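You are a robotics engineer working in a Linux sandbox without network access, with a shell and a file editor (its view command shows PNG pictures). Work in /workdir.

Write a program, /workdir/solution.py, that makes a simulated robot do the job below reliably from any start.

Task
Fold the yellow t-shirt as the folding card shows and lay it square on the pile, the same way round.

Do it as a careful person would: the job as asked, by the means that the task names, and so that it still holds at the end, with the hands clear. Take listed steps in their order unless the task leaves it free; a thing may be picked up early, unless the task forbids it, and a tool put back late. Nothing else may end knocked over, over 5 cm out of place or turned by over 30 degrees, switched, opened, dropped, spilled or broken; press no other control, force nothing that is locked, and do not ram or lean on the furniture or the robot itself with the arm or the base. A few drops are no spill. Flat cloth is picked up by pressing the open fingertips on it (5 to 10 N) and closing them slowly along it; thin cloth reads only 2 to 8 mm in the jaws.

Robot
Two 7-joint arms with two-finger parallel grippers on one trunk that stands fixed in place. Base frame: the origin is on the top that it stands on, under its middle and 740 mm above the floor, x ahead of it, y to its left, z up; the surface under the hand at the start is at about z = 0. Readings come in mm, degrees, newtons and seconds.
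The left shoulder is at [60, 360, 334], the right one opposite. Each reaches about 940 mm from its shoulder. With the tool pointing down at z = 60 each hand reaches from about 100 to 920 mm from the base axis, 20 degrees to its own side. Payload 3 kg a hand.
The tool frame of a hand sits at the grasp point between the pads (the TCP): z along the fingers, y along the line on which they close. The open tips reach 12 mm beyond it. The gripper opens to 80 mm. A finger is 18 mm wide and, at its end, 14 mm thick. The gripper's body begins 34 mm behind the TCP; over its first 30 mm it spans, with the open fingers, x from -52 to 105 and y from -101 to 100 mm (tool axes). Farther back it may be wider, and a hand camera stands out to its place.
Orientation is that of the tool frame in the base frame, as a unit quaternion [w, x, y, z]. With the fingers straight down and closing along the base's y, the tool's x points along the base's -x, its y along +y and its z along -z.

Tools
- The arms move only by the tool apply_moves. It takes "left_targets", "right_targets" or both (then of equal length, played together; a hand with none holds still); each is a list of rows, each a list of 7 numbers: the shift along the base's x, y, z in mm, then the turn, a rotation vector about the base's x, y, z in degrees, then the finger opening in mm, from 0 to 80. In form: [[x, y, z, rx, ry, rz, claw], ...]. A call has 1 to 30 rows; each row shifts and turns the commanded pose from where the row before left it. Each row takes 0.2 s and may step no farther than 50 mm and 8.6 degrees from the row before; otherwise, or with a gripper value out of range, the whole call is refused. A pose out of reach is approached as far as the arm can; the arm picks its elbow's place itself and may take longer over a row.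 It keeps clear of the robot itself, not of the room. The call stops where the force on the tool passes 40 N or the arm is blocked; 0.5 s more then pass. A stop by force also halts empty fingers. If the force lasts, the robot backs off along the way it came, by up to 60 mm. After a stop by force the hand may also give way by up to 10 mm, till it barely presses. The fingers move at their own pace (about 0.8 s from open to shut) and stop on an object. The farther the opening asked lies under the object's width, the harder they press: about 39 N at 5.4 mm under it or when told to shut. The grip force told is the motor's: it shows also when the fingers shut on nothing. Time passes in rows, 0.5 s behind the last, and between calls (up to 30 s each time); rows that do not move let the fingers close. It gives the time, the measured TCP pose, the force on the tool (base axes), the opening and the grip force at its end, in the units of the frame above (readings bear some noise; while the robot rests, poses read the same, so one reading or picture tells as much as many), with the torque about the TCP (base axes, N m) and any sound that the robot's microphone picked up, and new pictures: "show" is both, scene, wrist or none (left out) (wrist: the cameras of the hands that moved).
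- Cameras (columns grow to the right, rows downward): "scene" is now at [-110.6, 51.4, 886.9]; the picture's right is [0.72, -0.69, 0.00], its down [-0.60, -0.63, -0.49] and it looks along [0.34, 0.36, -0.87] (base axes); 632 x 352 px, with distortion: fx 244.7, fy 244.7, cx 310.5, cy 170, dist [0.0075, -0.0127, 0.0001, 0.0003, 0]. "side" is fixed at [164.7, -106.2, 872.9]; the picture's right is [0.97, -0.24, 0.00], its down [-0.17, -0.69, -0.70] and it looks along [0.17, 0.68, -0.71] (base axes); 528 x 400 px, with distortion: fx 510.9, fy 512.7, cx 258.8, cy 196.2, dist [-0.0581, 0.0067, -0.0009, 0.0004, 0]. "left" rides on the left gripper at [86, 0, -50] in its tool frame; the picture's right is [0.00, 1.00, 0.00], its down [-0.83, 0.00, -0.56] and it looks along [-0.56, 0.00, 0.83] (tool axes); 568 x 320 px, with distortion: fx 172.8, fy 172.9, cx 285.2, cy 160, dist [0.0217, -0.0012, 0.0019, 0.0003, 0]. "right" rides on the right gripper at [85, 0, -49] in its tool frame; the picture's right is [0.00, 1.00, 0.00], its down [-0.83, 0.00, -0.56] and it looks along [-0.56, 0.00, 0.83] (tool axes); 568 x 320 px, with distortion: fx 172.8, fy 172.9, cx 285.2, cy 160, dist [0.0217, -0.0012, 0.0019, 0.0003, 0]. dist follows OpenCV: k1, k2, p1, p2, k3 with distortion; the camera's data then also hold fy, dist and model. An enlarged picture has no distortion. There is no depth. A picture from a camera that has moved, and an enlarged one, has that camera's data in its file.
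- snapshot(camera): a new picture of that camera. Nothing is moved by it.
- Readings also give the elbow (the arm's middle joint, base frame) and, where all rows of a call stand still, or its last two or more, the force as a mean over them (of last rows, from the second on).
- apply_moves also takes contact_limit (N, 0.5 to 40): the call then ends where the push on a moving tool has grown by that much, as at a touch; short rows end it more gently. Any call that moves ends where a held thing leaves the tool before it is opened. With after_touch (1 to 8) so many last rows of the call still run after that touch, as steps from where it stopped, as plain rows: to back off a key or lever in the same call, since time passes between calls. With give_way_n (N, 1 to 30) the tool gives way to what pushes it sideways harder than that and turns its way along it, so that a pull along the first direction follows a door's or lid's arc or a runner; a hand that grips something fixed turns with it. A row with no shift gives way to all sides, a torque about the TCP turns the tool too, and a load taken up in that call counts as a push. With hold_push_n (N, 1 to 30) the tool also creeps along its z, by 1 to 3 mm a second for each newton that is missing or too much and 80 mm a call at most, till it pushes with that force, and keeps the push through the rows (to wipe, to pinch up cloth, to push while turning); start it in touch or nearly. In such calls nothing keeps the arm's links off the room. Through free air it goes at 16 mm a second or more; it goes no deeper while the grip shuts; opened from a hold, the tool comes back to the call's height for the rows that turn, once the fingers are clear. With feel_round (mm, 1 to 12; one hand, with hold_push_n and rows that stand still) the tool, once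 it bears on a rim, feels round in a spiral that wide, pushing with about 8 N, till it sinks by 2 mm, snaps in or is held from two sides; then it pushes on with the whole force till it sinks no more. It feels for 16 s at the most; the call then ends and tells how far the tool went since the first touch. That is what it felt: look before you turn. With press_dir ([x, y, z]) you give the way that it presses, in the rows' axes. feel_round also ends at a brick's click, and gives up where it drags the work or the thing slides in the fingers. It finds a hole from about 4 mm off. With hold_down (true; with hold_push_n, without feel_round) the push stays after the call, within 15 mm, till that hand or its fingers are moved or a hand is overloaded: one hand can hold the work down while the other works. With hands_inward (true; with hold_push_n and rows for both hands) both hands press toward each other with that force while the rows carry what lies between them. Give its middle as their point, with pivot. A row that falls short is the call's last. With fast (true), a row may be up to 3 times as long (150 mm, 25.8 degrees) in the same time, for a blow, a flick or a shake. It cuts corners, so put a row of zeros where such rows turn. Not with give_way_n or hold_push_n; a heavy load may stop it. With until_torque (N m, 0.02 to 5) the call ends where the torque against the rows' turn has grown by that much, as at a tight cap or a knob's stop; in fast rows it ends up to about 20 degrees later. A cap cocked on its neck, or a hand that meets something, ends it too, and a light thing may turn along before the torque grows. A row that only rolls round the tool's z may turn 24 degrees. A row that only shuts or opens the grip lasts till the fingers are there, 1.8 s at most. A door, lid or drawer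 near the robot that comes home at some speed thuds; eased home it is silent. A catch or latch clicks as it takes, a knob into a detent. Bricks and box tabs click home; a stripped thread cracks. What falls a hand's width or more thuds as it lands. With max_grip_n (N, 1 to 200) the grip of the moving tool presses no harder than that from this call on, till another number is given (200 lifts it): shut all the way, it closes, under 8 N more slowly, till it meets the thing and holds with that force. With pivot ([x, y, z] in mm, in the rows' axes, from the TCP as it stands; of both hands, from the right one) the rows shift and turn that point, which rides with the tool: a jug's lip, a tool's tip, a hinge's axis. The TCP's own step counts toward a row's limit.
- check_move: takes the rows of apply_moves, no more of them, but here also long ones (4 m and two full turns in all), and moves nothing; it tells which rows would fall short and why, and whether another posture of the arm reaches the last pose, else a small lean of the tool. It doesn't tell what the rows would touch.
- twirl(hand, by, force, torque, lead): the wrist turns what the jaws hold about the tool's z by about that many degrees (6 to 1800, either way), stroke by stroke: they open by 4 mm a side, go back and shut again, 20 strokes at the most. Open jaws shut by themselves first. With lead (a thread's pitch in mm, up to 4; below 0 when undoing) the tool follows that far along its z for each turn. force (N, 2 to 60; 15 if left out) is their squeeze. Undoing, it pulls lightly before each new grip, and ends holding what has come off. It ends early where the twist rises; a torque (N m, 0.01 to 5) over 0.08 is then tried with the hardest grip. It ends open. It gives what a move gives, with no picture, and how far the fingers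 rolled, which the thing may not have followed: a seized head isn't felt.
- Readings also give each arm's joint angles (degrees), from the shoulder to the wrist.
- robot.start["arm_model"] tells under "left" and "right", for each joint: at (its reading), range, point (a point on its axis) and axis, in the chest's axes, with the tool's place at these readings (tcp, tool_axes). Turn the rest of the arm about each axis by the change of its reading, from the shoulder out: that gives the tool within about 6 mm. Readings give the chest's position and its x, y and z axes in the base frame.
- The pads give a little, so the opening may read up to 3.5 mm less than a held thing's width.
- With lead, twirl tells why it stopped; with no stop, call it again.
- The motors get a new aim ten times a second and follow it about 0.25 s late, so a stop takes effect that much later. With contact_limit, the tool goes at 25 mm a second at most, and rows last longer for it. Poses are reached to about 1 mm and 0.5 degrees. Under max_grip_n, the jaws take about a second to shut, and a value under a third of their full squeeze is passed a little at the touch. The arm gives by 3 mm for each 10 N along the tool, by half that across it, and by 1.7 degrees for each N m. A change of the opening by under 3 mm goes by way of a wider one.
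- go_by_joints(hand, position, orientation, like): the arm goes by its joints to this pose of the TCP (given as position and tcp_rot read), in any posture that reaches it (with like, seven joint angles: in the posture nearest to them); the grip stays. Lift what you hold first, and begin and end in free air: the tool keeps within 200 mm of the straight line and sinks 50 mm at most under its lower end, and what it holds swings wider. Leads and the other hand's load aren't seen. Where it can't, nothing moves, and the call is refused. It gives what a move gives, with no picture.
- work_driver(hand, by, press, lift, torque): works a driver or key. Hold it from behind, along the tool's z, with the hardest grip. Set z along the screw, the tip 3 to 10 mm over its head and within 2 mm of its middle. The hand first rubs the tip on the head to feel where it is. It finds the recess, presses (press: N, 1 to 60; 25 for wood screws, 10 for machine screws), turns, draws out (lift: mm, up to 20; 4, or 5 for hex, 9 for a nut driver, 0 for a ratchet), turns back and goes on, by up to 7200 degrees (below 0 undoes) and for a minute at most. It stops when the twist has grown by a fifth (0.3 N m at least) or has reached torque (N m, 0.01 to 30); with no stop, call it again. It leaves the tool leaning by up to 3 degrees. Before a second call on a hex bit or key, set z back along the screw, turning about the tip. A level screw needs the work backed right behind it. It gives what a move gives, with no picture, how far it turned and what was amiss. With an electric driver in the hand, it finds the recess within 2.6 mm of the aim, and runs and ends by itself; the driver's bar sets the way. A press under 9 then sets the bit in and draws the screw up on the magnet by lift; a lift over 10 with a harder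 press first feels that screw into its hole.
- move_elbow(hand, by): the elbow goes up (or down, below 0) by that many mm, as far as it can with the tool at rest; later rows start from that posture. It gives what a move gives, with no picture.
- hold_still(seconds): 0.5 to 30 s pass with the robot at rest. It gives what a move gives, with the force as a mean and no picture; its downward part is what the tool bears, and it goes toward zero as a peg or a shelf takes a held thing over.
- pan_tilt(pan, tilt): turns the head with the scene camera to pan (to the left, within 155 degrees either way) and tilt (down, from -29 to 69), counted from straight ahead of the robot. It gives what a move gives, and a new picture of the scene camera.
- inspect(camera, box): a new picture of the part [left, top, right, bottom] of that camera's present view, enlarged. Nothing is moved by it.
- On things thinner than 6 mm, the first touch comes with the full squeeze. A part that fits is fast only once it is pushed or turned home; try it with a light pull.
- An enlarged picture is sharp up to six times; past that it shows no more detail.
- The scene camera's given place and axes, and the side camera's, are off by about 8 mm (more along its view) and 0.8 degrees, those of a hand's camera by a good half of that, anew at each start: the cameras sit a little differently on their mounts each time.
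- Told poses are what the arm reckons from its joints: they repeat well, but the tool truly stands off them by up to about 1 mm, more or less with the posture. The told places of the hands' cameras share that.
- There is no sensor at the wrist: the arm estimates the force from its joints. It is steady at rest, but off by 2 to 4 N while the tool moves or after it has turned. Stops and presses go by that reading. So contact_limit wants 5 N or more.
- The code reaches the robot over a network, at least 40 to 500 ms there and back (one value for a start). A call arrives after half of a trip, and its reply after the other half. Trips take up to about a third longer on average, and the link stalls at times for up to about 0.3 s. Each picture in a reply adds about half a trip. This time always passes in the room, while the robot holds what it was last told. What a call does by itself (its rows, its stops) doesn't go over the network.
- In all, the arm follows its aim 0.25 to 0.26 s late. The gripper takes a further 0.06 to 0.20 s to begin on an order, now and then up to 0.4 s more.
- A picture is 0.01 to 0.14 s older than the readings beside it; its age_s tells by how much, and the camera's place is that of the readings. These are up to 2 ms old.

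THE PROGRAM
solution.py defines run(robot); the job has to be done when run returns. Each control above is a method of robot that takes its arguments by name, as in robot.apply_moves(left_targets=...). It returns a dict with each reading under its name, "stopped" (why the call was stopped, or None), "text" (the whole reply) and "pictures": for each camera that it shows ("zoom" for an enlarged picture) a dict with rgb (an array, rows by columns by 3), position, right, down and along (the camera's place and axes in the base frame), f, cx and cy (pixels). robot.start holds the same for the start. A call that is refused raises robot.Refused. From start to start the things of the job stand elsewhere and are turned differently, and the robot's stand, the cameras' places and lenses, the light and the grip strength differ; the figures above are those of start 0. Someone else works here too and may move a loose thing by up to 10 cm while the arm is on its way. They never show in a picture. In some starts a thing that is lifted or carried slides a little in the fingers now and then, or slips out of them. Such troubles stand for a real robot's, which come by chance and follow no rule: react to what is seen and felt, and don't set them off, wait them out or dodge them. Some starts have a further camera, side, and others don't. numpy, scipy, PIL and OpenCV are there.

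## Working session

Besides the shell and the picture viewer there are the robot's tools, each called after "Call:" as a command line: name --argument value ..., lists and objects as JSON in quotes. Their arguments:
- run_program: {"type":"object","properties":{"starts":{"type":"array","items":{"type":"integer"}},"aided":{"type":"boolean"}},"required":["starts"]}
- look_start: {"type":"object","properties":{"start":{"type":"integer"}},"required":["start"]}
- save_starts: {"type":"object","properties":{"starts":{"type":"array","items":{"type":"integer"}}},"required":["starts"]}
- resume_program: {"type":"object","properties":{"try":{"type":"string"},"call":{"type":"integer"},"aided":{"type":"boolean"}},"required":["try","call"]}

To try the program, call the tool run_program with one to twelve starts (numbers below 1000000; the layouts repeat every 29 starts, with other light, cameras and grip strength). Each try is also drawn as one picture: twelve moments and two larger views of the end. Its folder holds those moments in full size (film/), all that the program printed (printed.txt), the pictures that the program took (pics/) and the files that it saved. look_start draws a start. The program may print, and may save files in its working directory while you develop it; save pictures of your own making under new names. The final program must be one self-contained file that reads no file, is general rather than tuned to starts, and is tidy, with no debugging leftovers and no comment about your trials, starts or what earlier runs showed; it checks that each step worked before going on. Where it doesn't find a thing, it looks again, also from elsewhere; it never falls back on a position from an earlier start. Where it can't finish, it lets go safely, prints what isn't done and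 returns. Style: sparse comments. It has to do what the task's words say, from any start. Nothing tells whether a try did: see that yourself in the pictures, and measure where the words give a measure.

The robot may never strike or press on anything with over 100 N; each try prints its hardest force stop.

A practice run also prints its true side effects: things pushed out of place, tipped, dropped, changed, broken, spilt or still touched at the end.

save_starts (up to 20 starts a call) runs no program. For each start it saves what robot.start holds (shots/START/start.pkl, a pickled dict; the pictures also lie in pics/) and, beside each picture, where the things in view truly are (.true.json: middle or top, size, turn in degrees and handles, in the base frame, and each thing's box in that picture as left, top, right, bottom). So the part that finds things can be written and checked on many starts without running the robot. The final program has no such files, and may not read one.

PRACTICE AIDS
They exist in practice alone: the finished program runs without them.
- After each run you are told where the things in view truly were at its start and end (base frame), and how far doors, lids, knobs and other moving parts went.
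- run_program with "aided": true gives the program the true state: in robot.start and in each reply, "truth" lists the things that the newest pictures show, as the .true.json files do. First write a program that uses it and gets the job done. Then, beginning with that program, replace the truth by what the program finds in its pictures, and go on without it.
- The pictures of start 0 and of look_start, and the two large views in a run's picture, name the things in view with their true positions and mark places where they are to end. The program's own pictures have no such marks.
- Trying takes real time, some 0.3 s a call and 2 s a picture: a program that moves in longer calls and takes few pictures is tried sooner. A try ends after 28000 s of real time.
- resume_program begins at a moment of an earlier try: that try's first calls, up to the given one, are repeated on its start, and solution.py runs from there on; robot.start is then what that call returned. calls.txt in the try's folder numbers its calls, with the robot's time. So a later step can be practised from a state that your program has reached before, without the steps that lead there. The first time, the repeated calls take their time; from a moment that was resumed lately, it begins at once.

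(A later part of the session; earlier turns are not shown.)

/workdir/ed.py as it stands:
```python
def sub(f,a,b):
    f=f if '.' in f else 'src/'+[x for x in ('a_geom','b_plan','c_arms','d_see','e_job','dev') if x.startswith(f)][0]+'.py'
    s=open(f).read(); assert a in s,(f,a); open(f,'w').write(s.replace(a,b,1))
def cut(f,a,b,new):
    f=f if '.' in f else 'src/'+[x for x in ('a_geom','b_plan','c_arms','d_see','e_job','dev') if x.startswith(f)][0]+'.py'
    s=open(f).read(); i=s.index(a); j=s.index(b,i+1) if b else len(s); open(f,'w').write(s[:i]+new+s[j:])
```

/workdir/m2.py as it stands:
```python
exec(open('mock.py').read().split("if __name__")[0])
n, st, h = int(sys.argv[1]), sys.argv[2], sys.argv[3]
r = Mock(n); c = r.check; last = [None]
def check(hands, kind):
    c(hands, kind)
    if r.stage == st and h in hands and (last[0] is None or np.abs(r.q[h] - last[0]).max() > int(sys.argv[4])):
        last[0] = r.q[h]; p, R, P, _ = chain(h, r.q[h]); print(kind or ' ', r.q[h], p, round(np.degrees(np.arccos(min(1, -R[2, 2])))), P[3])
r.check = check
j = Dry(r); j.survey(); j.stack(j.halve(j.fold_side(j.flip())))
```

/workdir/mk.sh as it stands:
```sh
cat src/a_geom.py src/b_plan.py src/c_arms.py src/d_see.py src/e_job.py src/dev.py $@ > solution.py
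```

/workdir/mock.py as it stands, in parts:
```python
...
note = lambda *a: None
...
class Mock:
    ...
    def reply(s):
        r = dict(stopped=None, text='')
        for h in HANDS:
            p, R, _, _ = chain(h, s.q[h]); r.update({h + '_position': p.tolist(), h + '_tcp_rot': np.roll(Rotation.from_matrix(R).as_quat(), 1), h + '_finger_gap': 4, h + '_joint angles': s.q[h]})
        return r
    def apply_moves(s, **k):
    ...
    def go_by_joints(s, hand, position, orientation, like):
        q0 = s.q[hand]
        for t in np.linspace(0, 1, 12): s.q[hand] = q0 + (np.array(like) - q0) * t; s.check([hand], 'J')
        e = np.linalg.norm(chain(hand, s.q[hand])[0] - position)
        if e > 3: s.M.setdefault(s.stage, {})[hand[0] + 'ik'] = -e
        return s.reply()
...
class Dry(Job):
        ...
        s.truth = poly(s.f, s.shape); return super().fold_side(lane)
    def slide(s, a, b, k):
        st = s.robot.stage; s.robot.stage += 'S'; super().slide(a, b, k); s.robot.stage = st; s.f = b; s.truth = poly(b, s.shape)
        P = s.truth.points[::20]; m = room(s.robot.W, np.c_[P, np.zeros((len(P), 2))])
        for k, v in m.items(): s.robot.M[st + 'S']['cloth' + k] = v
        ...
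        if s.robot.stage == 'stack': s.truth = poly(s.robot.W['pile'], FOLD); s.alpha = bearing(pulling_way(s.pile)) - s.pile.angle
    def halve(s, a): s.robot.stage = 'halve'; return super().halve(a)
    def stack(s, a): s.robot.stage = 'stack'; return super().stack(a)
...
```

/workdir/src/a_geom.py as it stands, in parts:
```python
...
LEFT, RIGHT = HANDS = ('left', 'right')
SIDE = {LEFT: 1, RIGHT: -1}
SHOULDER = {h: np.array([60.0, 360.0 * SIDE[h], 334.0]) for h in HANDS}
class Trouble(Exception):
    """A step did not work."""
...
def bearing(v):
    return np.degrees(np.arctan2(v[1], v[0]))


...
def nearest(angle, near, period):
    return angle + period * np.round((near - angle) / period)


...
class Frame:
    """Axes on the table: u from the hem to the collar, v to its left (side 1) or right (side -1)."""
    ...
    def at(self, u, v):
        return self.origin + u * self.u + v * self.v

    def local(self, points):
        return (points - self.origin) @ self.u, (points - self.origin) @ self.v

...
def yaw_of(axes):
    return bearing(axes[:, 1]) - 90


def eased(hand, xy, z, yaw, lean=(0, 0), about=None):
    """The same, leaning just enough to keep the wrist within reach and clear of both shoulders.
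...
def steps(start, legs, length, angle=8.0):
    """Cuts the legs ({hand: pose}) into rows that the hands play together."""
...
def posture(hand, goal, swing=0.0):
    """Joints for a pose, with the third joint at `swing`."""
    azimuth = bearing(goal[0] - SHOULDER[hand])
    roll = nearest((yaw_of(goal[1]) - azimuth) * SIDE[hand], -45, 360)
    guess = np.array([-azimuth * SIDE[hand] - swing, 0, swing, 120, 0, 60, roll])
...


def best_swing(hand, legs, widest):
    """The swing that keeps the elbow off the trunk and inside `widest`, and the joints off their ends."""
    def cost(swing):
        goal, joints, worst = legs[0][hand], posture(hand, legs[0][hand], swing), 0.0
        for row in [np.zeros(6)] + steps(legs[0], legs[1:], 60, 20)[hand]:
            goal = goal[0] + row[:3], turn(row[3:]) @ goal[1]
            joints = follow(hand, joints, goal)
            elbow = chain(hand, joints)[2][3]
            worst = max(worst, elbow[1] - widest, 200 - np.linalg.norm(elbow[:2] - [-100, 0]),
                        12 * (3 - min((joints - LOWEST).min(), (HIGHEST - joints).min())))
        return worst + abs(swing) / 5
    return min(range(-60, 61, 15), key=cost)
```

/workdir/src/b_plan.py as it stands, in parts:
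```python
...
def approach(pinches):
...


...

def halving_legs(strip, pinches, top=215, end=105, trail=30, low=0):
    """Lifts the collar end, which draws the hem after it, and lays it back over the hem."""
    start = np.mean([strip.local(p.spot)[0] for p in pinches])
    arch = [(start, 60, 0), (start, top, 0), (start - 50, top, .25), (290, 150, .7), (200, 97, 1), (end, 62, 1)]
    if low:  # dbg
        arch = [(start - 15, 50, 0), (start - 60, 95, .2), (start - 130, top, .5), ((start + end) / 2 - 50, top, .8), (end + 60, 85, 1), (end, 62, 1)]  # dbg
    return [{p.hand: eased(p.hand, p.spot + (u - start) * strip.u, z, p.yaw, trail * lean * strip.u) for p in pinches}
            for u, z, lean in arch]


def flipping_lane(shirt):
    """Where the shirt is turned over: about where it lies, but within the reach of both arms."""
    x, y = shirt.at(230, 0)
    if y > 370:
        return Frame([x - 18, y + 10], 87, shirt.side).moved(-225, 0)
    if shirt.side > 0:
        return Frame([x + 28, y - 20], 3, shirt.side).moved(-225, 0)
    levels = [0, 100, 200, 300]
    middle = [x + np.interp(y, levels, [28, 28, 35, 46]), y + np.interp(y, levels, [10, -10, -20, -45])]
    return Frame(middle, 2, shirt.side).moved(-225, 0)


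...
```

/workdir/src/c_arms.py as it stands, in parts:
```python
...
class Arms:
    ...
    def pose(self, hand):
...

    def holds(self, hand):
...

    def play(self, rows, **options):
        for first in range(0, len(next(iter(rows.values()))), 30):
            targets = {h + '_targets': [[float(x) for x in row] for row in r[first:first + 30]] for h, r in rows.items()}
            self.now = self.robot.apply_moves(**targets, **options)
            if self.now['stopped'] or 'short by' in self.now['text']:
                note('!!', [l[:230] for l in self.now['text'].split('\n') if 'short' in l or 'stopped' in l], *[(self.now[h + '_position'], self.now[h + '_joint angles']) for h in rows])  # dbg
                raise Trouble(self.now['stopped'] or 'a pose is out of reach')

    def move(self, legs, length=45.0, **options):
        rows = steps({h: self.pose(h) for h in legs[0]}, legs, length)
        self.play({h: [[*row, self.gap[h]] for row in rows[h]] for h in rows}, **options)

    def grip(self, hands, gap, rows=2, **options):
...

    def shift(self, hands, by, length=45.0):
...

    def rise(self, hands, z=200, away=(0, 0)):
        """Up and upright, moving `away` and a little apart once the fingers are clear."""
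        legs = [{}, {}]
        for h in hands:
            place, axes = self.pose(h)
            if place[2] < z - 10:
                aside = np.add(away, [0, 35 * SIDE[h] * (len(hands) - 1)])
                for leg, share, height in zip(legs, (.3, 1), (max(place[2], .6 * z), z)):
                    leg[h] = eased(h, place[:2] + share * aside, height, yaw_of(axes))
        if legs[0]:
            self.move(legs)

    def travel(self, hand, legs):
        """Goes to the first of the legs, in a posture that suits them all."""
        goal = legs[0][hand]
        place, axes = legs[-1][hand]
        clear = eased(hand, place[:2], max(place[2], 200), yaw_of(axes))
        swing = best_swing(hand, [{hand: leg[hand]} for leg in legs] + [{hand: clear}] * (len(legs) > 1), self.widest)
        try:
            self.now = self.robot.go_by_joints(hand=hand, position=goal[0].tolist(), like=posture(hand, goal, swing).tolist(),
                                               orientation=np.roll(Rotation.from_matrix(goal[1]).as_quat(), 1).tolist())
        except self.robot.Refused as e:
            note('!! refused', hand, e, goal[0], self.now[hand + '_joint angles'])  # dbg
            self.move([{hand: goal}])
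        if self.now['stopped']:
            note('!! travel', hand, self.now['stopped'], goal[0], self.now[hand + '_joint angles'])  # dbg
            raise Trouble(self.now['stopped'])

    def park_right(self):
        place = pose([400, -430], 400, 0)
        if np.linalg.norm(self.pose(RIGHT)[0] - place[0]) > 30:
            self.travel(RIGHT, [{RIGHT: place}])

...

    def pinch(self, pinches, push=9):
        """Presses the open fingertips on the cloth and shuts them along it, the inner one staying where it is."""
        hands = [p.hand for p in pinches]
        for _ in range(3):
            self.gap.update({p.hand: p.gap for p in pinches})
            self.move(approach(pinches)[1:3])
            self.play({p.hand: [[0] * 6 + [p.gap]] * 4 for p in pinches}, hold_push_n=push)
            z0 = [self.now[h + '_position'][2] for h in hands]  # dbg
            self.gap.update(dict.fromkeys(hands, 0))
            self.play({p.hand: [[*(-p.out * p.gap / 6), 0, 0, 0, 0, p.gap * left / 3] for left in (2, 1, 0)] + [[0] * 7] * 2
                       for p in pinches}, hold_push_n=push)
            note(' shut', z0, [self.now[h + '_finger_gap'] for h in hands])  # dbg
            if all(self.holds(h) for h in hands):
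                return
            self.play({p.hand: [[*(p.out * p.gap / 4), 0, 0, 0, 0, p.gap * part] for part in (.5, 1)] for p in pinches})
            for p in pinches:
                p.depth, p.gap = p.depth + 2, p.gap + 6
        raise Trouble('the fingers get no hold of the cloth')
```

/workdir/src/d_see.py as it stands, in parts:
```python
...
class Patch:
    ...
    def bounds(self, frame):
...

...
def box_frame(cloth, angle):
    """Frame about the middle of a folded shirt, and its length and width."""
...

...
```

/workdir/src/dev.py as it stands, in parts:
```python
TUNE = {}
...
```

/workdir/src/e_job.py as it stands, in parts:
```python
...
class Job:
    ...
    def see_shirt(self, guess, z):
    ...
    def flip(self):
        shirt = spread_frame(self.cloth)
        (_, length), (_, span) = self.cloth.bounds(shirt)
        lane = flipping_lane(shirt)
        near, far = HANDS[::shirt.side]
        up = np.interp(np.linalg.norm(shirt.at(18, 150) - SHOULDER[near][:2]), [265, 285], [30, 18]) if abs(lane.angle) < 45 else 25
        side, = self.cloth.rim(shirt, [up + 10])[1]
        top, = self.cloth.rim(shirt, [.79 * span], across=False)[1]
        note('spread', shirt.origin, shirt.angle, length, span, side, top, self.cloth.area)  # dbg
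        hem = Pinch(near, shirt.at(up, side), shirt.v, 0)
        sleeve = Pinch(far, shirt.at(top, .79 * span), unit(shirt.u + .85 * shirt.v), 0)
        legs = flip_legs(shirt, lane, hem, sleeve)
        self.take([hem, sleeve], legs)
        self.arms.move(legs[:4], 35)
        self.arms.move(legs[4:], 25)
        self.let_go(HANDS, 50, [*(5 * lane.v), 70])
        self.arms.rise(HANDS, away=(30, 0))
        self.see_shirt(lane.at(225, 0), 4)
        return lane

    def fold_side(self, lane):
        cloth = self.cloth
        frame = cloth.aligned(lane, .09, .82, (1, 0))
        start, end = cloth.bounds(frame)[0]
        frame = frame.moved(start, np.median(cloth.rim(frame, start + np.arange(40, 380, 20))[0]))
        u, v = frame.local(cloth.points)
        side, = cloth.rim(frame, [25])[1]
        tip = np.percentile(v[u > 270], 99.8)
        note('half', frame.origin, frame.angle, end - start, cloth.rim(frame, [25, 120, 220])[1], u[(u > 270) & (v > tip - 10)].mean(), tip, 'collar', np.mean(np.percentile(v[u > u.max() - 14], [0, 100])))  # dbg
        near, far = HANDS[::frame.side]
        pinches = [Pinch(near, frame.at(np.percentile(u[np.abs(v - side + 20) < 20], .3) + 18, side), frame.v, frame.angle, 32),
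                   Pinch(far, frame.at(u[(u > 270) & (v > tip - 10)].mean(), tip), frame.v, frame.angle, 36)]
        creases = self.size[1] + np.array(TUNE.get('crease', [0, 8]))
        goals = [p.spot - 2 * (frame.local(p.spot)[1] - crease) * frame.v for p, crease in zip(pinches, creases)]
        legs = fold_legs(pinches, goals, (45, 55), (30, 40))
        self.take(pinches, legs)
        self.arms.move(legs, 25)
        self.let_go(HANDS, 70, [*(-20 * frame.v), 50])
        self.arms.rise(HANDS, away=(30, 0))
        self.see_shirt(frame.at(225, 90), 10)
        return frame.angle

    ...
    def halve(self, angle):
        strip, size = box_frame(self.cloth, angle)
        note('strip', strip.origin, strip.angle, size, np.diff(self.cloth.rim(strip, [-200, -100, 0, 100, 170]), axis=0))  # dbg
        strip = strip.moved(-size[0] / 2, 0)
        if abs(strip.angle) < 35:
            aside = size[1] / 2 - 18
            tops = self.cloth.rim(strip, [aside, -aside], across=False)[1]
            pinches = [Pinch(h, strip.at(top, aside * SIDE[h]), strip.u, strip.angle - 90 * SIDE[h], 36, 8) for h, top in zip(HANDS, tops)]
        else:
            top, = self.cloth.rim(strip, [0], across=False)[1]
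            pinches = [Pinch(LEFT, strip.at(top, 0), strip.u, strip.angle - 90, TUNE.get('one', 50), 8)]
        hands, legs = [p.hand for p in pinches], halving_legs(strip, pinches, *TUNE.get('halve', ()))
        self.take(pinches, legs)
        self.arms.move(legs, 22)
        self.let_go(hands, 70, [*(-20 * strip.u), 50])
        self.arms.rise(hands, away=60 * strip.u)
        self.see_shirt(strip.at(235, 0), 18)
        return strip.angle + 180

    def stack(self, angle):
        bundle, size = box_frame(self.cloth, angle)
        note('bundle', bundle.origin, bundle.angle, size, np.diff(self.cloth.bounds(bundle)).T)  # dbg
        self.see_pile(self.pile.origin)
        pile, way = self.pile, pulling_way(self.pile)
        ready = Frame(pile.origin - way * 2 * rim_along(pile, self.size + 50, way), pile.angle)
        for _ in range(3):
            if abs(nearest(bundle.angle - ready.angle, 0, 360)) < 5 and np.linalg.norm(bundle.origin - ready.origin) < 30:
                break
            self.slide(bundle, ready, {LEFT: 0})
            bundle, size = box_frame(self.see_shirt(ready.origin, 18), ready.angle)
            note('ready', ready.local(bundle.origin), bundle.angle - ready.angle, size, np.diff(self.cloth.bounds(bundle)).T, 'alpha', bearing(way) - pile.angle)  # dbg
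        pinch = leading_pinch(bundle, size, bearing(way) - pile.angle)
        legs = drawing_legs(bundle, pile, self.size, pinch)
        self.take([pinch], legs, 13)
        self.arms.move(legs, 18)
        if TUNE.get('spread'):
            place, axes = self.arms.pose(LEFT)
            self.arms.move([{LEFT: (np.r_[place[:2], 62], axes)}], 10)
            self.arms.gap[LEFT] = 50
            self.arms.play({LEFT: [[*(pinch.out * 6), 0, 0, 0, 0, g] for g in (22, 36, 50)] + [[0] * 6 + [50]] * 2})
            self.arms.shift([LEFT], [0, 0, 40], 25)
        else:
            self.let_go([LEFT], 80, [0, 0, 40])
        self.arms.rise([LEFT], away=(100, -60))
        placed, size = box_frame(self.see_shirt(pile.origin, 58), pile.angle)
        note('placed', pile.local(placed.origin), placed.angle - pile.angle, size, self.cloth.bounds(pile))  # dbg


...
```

```bash
cd /workdir; python - <<'E'
from ed import *
# planning: cost is returned too
sub('a',"return min(range(-60, 61, 15), key=cost)","return min((cost(swing), swing) for swing in range(-60, 61, 15))")
sub('a','''"""The swing that keeps the elbow off the trunk and inside `widest`, and the joints off their ends."""''','''"""Cost and swing that best keep the elbow off the trunk and inside `widest`, and the joints off their ends."""
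    place, axes = legs[-1][hand]
    legs = [{hand: leg[hand]} for leg in legs] + [{hand: eased(hand, place[:2], max(place[2], 200), yaw_of(axes))}] * (len(legs) > 1)
''')
cut('c',"    def travel(","    def park_right",'''    def travel(self, hand, legs):
        """Goes to the first of the legs, in a posture that suits them all."""
        goal, swing = legs[0][hand], best_swing(hand, legs, self.widest)[1]
        over = eased(hand, goal[0][:2] + [40, 60 * SIDE[hand]], 380, yaw_of(goal[1]))
        for stations in ([goal], [over, goal]):
            try:
                for place, axes in stations:
                    self.heed(self.robot.go_by_joints(
                        hand=hand, position=place.tolist(), like=posture(hand, (place, axes), swing).tolist(),
                        orientation=np.roll(Rotation.from_matrix(axes).as_quat(), 1).tolist()))
                return
            except self.robot.Refused as e:
                note('!! refused', hand, e, place, self.now[hand + '_joint angles'])  # dbg
        raise Trouble(f'the {hand} arm finds no way')

''')
cut('c',"    def play(","    def move(",'''    def heed(self, reply):
        self.now = reply
        TUNE['elbow'] = max(TUNE.get('elbow', 0), reply['left_elbow'][1])  # dbg
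        if reply['stopped'] or 'short by' in reply['text']:
            note('!!', [l[:230] for l in self.now['text'].split('\\n') if 'short' in l or 'stopped' in l], *[(self.now[h + '_position'], self.now[h + '_joint angles']) for h in HANDS])  # dbg
            raise Trouble(reply['stopped'] or 'a pose is out of reach')

    def play(self, rows, **options):
        for first in range(0, len(next(iter(rows.values()))), 30):
            targets = {h + '_targets': [[float(x) for x in row] for row in r[first:first + 30]] for h, r in rows.items()}
            self.heed(self.robot.apply_moves(**targets, **options))

''')
cut('c',"    def pinch(",None,'''    def pinch(self, pinches, push=9):
        """Presses the open fingertips on the cloth and shuts them along it, the inner one staying where it is."""
        for _ in range(3):
            self.gap.update({p.hand: p.gap for p in pinches})
            self.move(approach(pinches)[1:3])
            self.play({p.hand: [[0] * 6 + [p.gap]] * 4 for p in pinches}, hold_push_n=push)
            z0 = [self.now[p.hand + '_position'][2] for p in pinches]  # dbg
            self.gap.update({p.hand: 0 for p in pinches})
            self.play({p.hand: [[*(-p.out * p.gap / 6), 0, 0, 0, 0, p.gap * left / 3] for left in (2, 1, 0)] + [[0] * 7] * 2
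                       for p in pinches}, hold_push_n=push)
            note(' shut', z0, [self.now[p.hand + '_finger_gap'] for p in pinches])  # dbg
            pinches = [p for p in pinches if not self.holds(p.hand)]
            if not pinches:
                return
            self.play({p.hand: [[*(p.out * p.gap / 4), 0, 0, 0, 0, p.gap * part] for part in (.5, 1)] for p in pinches})
            for p in pinches:
                p.depth, p.gap = p.depth + 3, min(p.gap + 7, 80)
        raise Trouble('the fingers get no hold of the cloth')
''')
sub('e',"shirt.v, 0)","shirt.v, 0 if abs(lane.angle) < 45 else 180)")
sub('e',"frame.v, frame.angle, 32)","frame.v, frame.angle + 180 * (abs(lane.angle) > 45), 32)")
sub('e',"TUNE.get('crease', [0, 8])","TUNE.get('crease', [8, 14])")
cut('b',"def halving_legs(","def flipping_lane",'''def halving_legs(strip, pinches):
    """Lifts the collar end, which draws the hem after it, and rolls it back over the hem."""
    start = np.mean([strip.local(p.spot)[0] for p in pinches])
    arch = [(start, 60, 0), (start, 215, 0), (start - 55, 195, .2), (start - 105, 130, .5), (220, 80, .8), (155, 62, 1), (92, 55, 1)]
    arch = TUNE['arch'](start) if 'arch' in TUNE else arch  # dbg
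    return [{p.hand: eased(p.hand, p.spot + (u - start) * strip.u + 10 * share * strip.v, z, p.yaw, 15 * share * strip.u) for p in pinches}
            for u, z, share in arch]


def sliding_legs(start, goal, by, yaw, spots, floor):
    def leg(share, z):
        frame = Frame(start.origin + share * (goal.origin - start.origin), start.angle + share * by)
        return {h: eased(h, frame.at(u, 0), z, yaw + share * by) if z > 150 else pose(frame.at(u, 0), z, yaw + share * by) for h, u in spots.items()}
    return [leg(0, z) for z in (200, floor + 70)] + [leg(share, floor + 24) for share in np.linspace(0, 1, 7)]


''')
cut('e',"    def slide(","    def halve(",'''    def slide(self, start, goal, spots, floor=0):
        """Turns and shifts the shirt with open fingertips pressed on it at `spots` ({hand: u})."""
        least, hands = nearest(goal.angle - start.angle, 0, 360), list(spots)
        azimuth = bearing((start.origin + goal.origin) / 2 - SHOULDER[LEFT][:2])
        plans = [sliding_legs(start, goal, 1.025 * by, nearest(start.angle, azimuth - 45 - by / 2, 90) + more, spots, floor)
                 for by in (least, least - np.copysign(360, least)) if abs(by) < 215 for more in (0, -90, 90)]
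        legs = min(plans, key=lambda plan: best_swing(LEFT, plan, self.arms.widest)[0])
        for hand in hands:
            self.arms.travel(hand, legs)
            self.arms.gap[hand] = 80
        self.arms.move(legs[1:3])
        self.arms.grip(hands, 80, 4, hold_push_n=9)
        rows = steps(legs[2], legs[3:], 14)
        self.arms.play({h: [[*row, 80] for row in rows[h]] for h in hands}, hold_push_n=9)
        self.arms.shift(hands, [0, 0, 50])

''')
sub('e',"aside = size[1] / 2 - 18","aside = size[1] / 2 - TUNE.get('aside', 14)")
sub('e',"strip.angle - 90 * SIDE[h], 36, 8)","strip.angle - 90 * SIDE[h], TUNE.get('deep', 46), 8)")
sub('e',"halving_legs(strip, pinches, *TUNE.get('halve', ()))","halving_legs(strip, pinches)")
cut('e',"        if TUNE.get('spread'):","        self.arms.rise([LEFT], away",'''        place, axes = self.arms.pose(LEFT)
        self.arms.move([{LEFT: (np.r_[place[:2], 62], axes)}], 10)
        self.arms.gap[LEFT] = 50
        self.arms.play({LEFT: [[*(pinch.out * 6), 0, 0, 0, 0, gap] for gap in (22, 36, 50)] + [[0] * 6 + [50]] * 2})
        self.arms.shift([LEFT], [0, 0, 40], 25)
''')
s=open('mock.py').read().replace("r = dict(stopped=None, text='')","r = dict(stopped=None, text='', left_elbow=[0,0,0])").replace("def slide(s, a, b, k):","def slide(s, a, b, k, *f):").replace("super().slide(a, b, k)","super().slide(a, b, k, *f)")
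open('mock.py','w').write(s)
E
time python mock.py 3 26 2 8 12 4 25 14 19 9 21
```

```text
3 [   0. -100.] a 96 {} flip lwallJ=12 lpole=-7 rcard=6 lreach=-4 | side lwallJ=3 lpole=5 | halve rjoint=3 | stack lpile=9 lreach=-6
26 [   0. -100.] a 90 {} flip lwallJ=12 lpole=-7 rcard=9 lreach=-4 | side lwallJ=3 lpole=5 | halve rjoint=3 | stack lpile=9
2 [0. 0.] a 140 {} halve lcard=4 | stack lpile=9 lwall=-19
8 [0. 0.] a 100 {} stack lpile=9 | stackS clothcard=-3
12 [0. 0.] a 135 {} stack lpile=9 lwall=-24
4 [  0. 100.] a 103 {} side rpole=13 | stack lpile=9
25 [  0. 100.] a 140 {} side rpole=13 | stack lpile=9 lwall=-5
14 [  0. 200.] a 127 {} flip rpole=14 | halve lcard=-3 ljoint=6 | stack lpile=9 lreach=-8
19 [  0. 200.] a 132 {} flip rpole=14 | halve ljoint=6 | stack lpile=9 lreach=-8
9 [  0. 300.] a 120 {'halver': 10} flip arms=7 | halve rfrontJ=4 arms=-13 ljoint=13 | stack lpile=9
21 [  0. 300.] a 140 {'halver': 10} flip arms=7 | halve rfrontJ=4 arms=-13 ljoint=13 | stack lpile=9
real	0m46.722s
user	0m46.440s
sys	0m0.305s
```

```bash
cd /workdir; python m2.py 12 stack left 12 2>&1 | cut -c1-170 | tail -22; echo; python m2.py 14 stack left 12 | tail -14; echo;  python m2.py 9 halve left 15;  python m2.py 9 halve right 15
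```

```text
J [ 75.   5. -53. 130.   7.  51.  12.] [530. 164. 229.] 4 [144. 300. 644.]
J [ 63.   6. -41. 122.   7.  62.  14.] [539. 154. 260.] 9 [152. 299. 641.]
J [ 51.   7. -30. 114.   8.  73.  16.] [544. 145. 295.] 14 [161. 300. 639.]
J [ 39.   8. -18. 106.   8.  84.  18.] [544. 140. 333.] 18 [170. 303. 636.]
J [27.  9. -6. 98.  9. 94. 20.] [540. 139. 377.] 23 [179. 309. 634.]
J [ 20.   4.   0. 110.   8.  82.  25.] [535. 160. 339.] 18 [158. 325. 644.]
J [ 19.  -1.   0. 126.   7.  64.  29.] [519. 186. 281.] 11 [131. 336. 652.]
J [ 18.  -7.   0. 142.   6.  46.  33.] [489. 214. 230.] 5 [104. 346. 657.]
  [ 17.  -3.  -0. 154.   7.  27.  34.] [461. 234. 155.] 4 [122. 341. 654.]
  [ 17.  13.   2. 153.  13.  11.  29.] [461. 234.  65.] 4 [206. 313. 622.]
  [ 29.  14.  -9. 150.   7.  17.  37.] [466. 217.  70.] 0 [201. 295. 621.]
  [ 27.   0. -14. 161.   0.  19.  35.] [427. 279. 107.] 0 [142. 342. 650.]
  [ 19. -13. -20. 168.  -9.  26.  32.] [390. 346. 135.] 1 [ 75. 384. 659.]
  [  9. -16. -30. 171. -15.  32.  17.] [339. 441. 124.] 8 [ 48. 404. 657.]
  [  8.  -8. -38. 170. -11.  28.   5.] [312. 483.  91.] 11 [ 89. 407. 656.]
  [ 12.   2. -40. 169.   4.  22. -10.] [301. 500.  62.] 12 [143. 398. 648.]
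  [ 10.  -5. -47. 169. -11.  27.  -3.] [294. 516.  82.] 12 [100. 414. 654.]
  [  7. -16. -41. 170. -22.  30.  10.] [324. 498. 120.] 6 [ 42. 417. 655.]
J [ 10. -25. -28. 160. -18.  45.  19.] [398. 463. 215.] 2 [  1. 410. 651.]
J [  5. -24. -20. 151. -14.  61.  11.] [407. 469. 266.] 9 [  5. 392. 654.]
J [ -1. -23. -11. 142.  -9.  77.   3.] [408. 457. 322.] 16 [ 10. 376. 656.]
J [ -6. -22.  -3. 132.  -5.  93.  -5.] [401. 428. 380.] 23 [ 16. 360. 658.]

  [ -2. -22. -55. 169. -29.  43.  -5.] [241. 559. 124.] 14 [-19. 425. 644.]
  [  1. -13. -67. 169. -26.  31. -17.] [208. 597.  91.] 12 [ 23. 437. 649.]
  [ 14.  -4. -80. 169. -12.  22. -31.] [194. 611.  72.] 10 [ 72. 441. 650.]
  [ 23.   1. -85. 169.   2.  20. -40.] [194. 611.  68.] 10 [103. 431. 650.]
  [ 12.   6. -68. 169.  19.  20. -52.] [194. 611.  62.] 10 [137. 422. 645.]
  [ 22.   3. -84. 167.   8.  23. -47.] [186. 626.  72.] 11 [115. 426. 649.]
  [  57.   16. -112.  167.   32.   33.  -63.] [195. 628. 106.] 9 [155. 353. 646.]
  [  78.   32. -118.  168.   45.   42.  -60.] [248. 596. 147.] 4 [159. 243. 623.]
  [  90.   46. -123.  166.   48.   54.  -53.] [295. 568. 200.] 0 [128. 165. 587.]
J [  69.   32. -101.  161.   37.   62.  -48.] [259. 529. 124.] 26 [191. 248. 611.]
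J [ 47.  18. -78. 156.  26.  69. -44.] [261. 477. 105.] 44 [195. 334. 630.]
J [ 25.   4. -56. 151.  15.  77. -39.] [293. 456. 144.] 50 [148. 394. 647.]
J [  3. -10. -34. 145.   4.  85. -35.] [322. 481. 225.] 42 [ 73. 405. 657.]
J [-18. -24. -11. 140.  -7.  92. -30.] [319. 529. 337.] 28 [  1. 357. 655.]

J [  8.   1.   0. 104.   4.  99.   8.] [527. 277. 400.] 25 [148. 347. 648.]
J [  4.   4.   3. 106.   2.  90. -10.] [562. 295. 360.] 20 [166. 349. 643.]
J [ -0.   8.   5. 108.  -0.  80. -28.] [592. 314. 321.] 16 [184. 353. 636.]
J [ -5.  11.   8. 109.  -2.  71. -46.] [618. 334. 284.] 12 [202. 360. 628.]
J [ -9.  15.  11. 111.  -4.  62. -64.] [641. 353. 248.] 7 [218. 370. 620.]
J [-14.  18.  14. 113.  -6.  52. -82.] [659. 371. 215.] 2 [233. 382. 610.]
  [-12.  30.  13. 115. -11.  36. -86.] [667. 349.  99.] 0 [287. 389. 567.]
  [-15.  14.  17. 119.  -6.  47. -88.] [640. 341. 215.] 0 [215. 376. 621.]
  [-16.   6.  17. 137.  -3.  32. -91.] [573. 349. 179.] 4 [176. 368. 639.]
  [-17.   8.  16. 151.  -6.  13. -89.] [519. 355. 118.] 9 [184. 374. 636.]
  [-10.  11.   6. 160. -15.  -2. -84.] [471. 361.  80.] 12 [199. 376. 629.]
  [-43.   6.  34. 170. -16.   7. -86.] [365. 370.  57.] 2 [166. 394. 641.]
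  [ -53.   -3.   53.  171.   13.   20. -106.] [337. 372.  72.] 9 [133. 347. 652.]
  [ -44.  -18.   51.  173.   32.   32. -120.] [324. 373. 105.] 9 [ 70. 281. 651.]
  [ -43.  -33.   42.  166.   31.   44. -124.] [384. 404. 200.] 0 [ 10. 238. 633.]
J [ -34.  -26.   34.  154.   26.   54. -100.] [430. 347. 245.] 7 [ 20. 277. 647.]
J [-25. -20.  27. 143.  21.  64. -76.] [462. 308. 290.] 13 [ 41. 311. 656.]
J [-15. -13.  19. 131.  16.  74. -52.] [487. 286. 330.] 17 [ 70. 335. 659.]
J [ -6.  -7.  11. 120.  11.  84. -28.] [508. 276. 363.] 20 [104. 348. 657.]
J [  4.  -0.   4. 108.   6.  95.  -4.] [528. 274. 388.] 23 [140. 349. 650.]
J [-12. -39.   0. 144.  -0.  74. -12.] [ 400. -430.  400.] 0 [ -70. -333.  632.]
J [ -2. -22.   0. 128.  -0.  73. -18.] [ 498. -377.  421.] 0 [  18. -358.  658.]
J [  7.  -5.   0. 113.  -0.  73. -24.] [ 588. -293.  415.] 0 [ 113. -353.  656.]
J [ 17.  11.   0.  97.  -0.  72. -30.] [ 656. -181.  381.] 0 [ 197. -319.  628.]
J [ 26.  28.   0.  81.  -0.  71. -36.] [688. -52. 323.] 0 [ 259. -263.  574.]
J [ 36.  45.   0.  65.  -0.  71. -43.] [677.  81. 245.] 0 [ 288. -197.  501.]
  [ 42.  64.   0.  53.  -0.  60. -44.] [655. 174.  99.] 3 [ 298. -146.  399.]
  [ 40.  66.   5.  62.   4.  44. -47.] [628. 186.  17.] 10 [ 303. -148.  385.]
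  [ 44.  67.   0.  51.  -0.  61. -42.] [628. 186.  60.] 0 [ 293. -136.  380.]
  [ 45.  51.  -0.  60.  -1.  69. -41.] [609. 188. 208.] 1 [ 269. -150.  470.]
  [ 49.  43.  -1.  77.  -3.  57. -36.] [560. 193. 179.] 4 [ 242. -151.  507.]
  [ 57.  42.  -4.  93.  -9.  40. -25.] [491. 202. 105.] 10 [ 212. -135.  515.]
  [ 70.  40.  -9. 105. -16.  30. -10.] [395. 212.  62.] 15 [ 164. -114.  522.]
  [ 62.  27.   1. 110.  -0.  43. -23.] [344. 197. 147.] 0 [ 159. -168.  579.]
J [ 47.  10.   0. 116.  -0.  53. -23.] [458.  66. 260.] 0 [ 154. -259.  630.]
J [ 27.  -6.   0. 126.  -0.  60. -19.] [ 514. -124.  331.] 0 [ 104. -337.  657.]
J [  8. -22.   0. 135.  -0.  67. -16.] [ 486. -301.  378.] 0 [  17. -366.  658.]
J [-12. -39.   0. 144.  -0.  74. -12.] [ 400. -430.  400.] 0 [ -70. -333.  632.]
```

```bash
cd /workdir; python - <<'E'
from ed import *
sub('c',"""            raise Trouble(reply['stopped'] or 'a pose is out of reach')
""","""        if reply['stopped']:
            raise Trouble(reply['stopped'])
""")
sub('c',"        if reply['stopped'] or 'short by' in reply['text']:\n","        if reply['stopped'] or 'short by' in reply['text']:  # dbg\n")
sub('c',"""    def move(self, legs, length=45.0, **options):
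        rows = steps({h: self.pose(h) for h in legs[0]}, legs, length)
        self.play({h: [[*row, self.gap[h]] for row in rows[h]] for h in rows}, **options)
""","""    def move(self, legs, length=45.0, within=15):
        rows = steps({h: self.pose(h) for h in legs[0]}, legs, length)
        self.play({h: [[*row, self.gap[h]] for row in rows[h]] for h in rows})
        if any(np.linalg.norm(self.pose(h)[0] - legs[-1][h][0]) > within for h in rows):
            raise Trouble('a pose is out of reach')
""")
sub('c',"            self.move(legs)\n\n    def travel","            self.move(legs, within=z / 2.5)\n\n    def travel")
E
cat > x2.py <<'E'
def report(job, name='after'):
    pile = job.pile
    placed, size = box_frame(job.see_shirt(pile.origin, 58), pile.angle)
    note(name, pile.local(placed.origin), placed.angle - pile.angle, size, job.cloth.bounds(pile))
    return placed
def corners(job):
    if 'truth' in TUNE: note('corners', [np.round(job.pile.local(np.array(c[:2]))) for c in TUNE['truth']['corners']])
def after(job):
    pile = job.pile; corners(job)
    placed, size = box_frame(job.cloth, pile.angle)
    note('elbow', TUNE['elbow'])
    mid = Frame(pile.at(*job.cloth.bounds(pile).mean(1)), placed.angle)
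    job.slide(mid, pile, {LEFT: 0}, 42)
    report(job); corners(job)
E
sh mk.sh x2.py; python -c "import solution"
```

```text
(no output)
```

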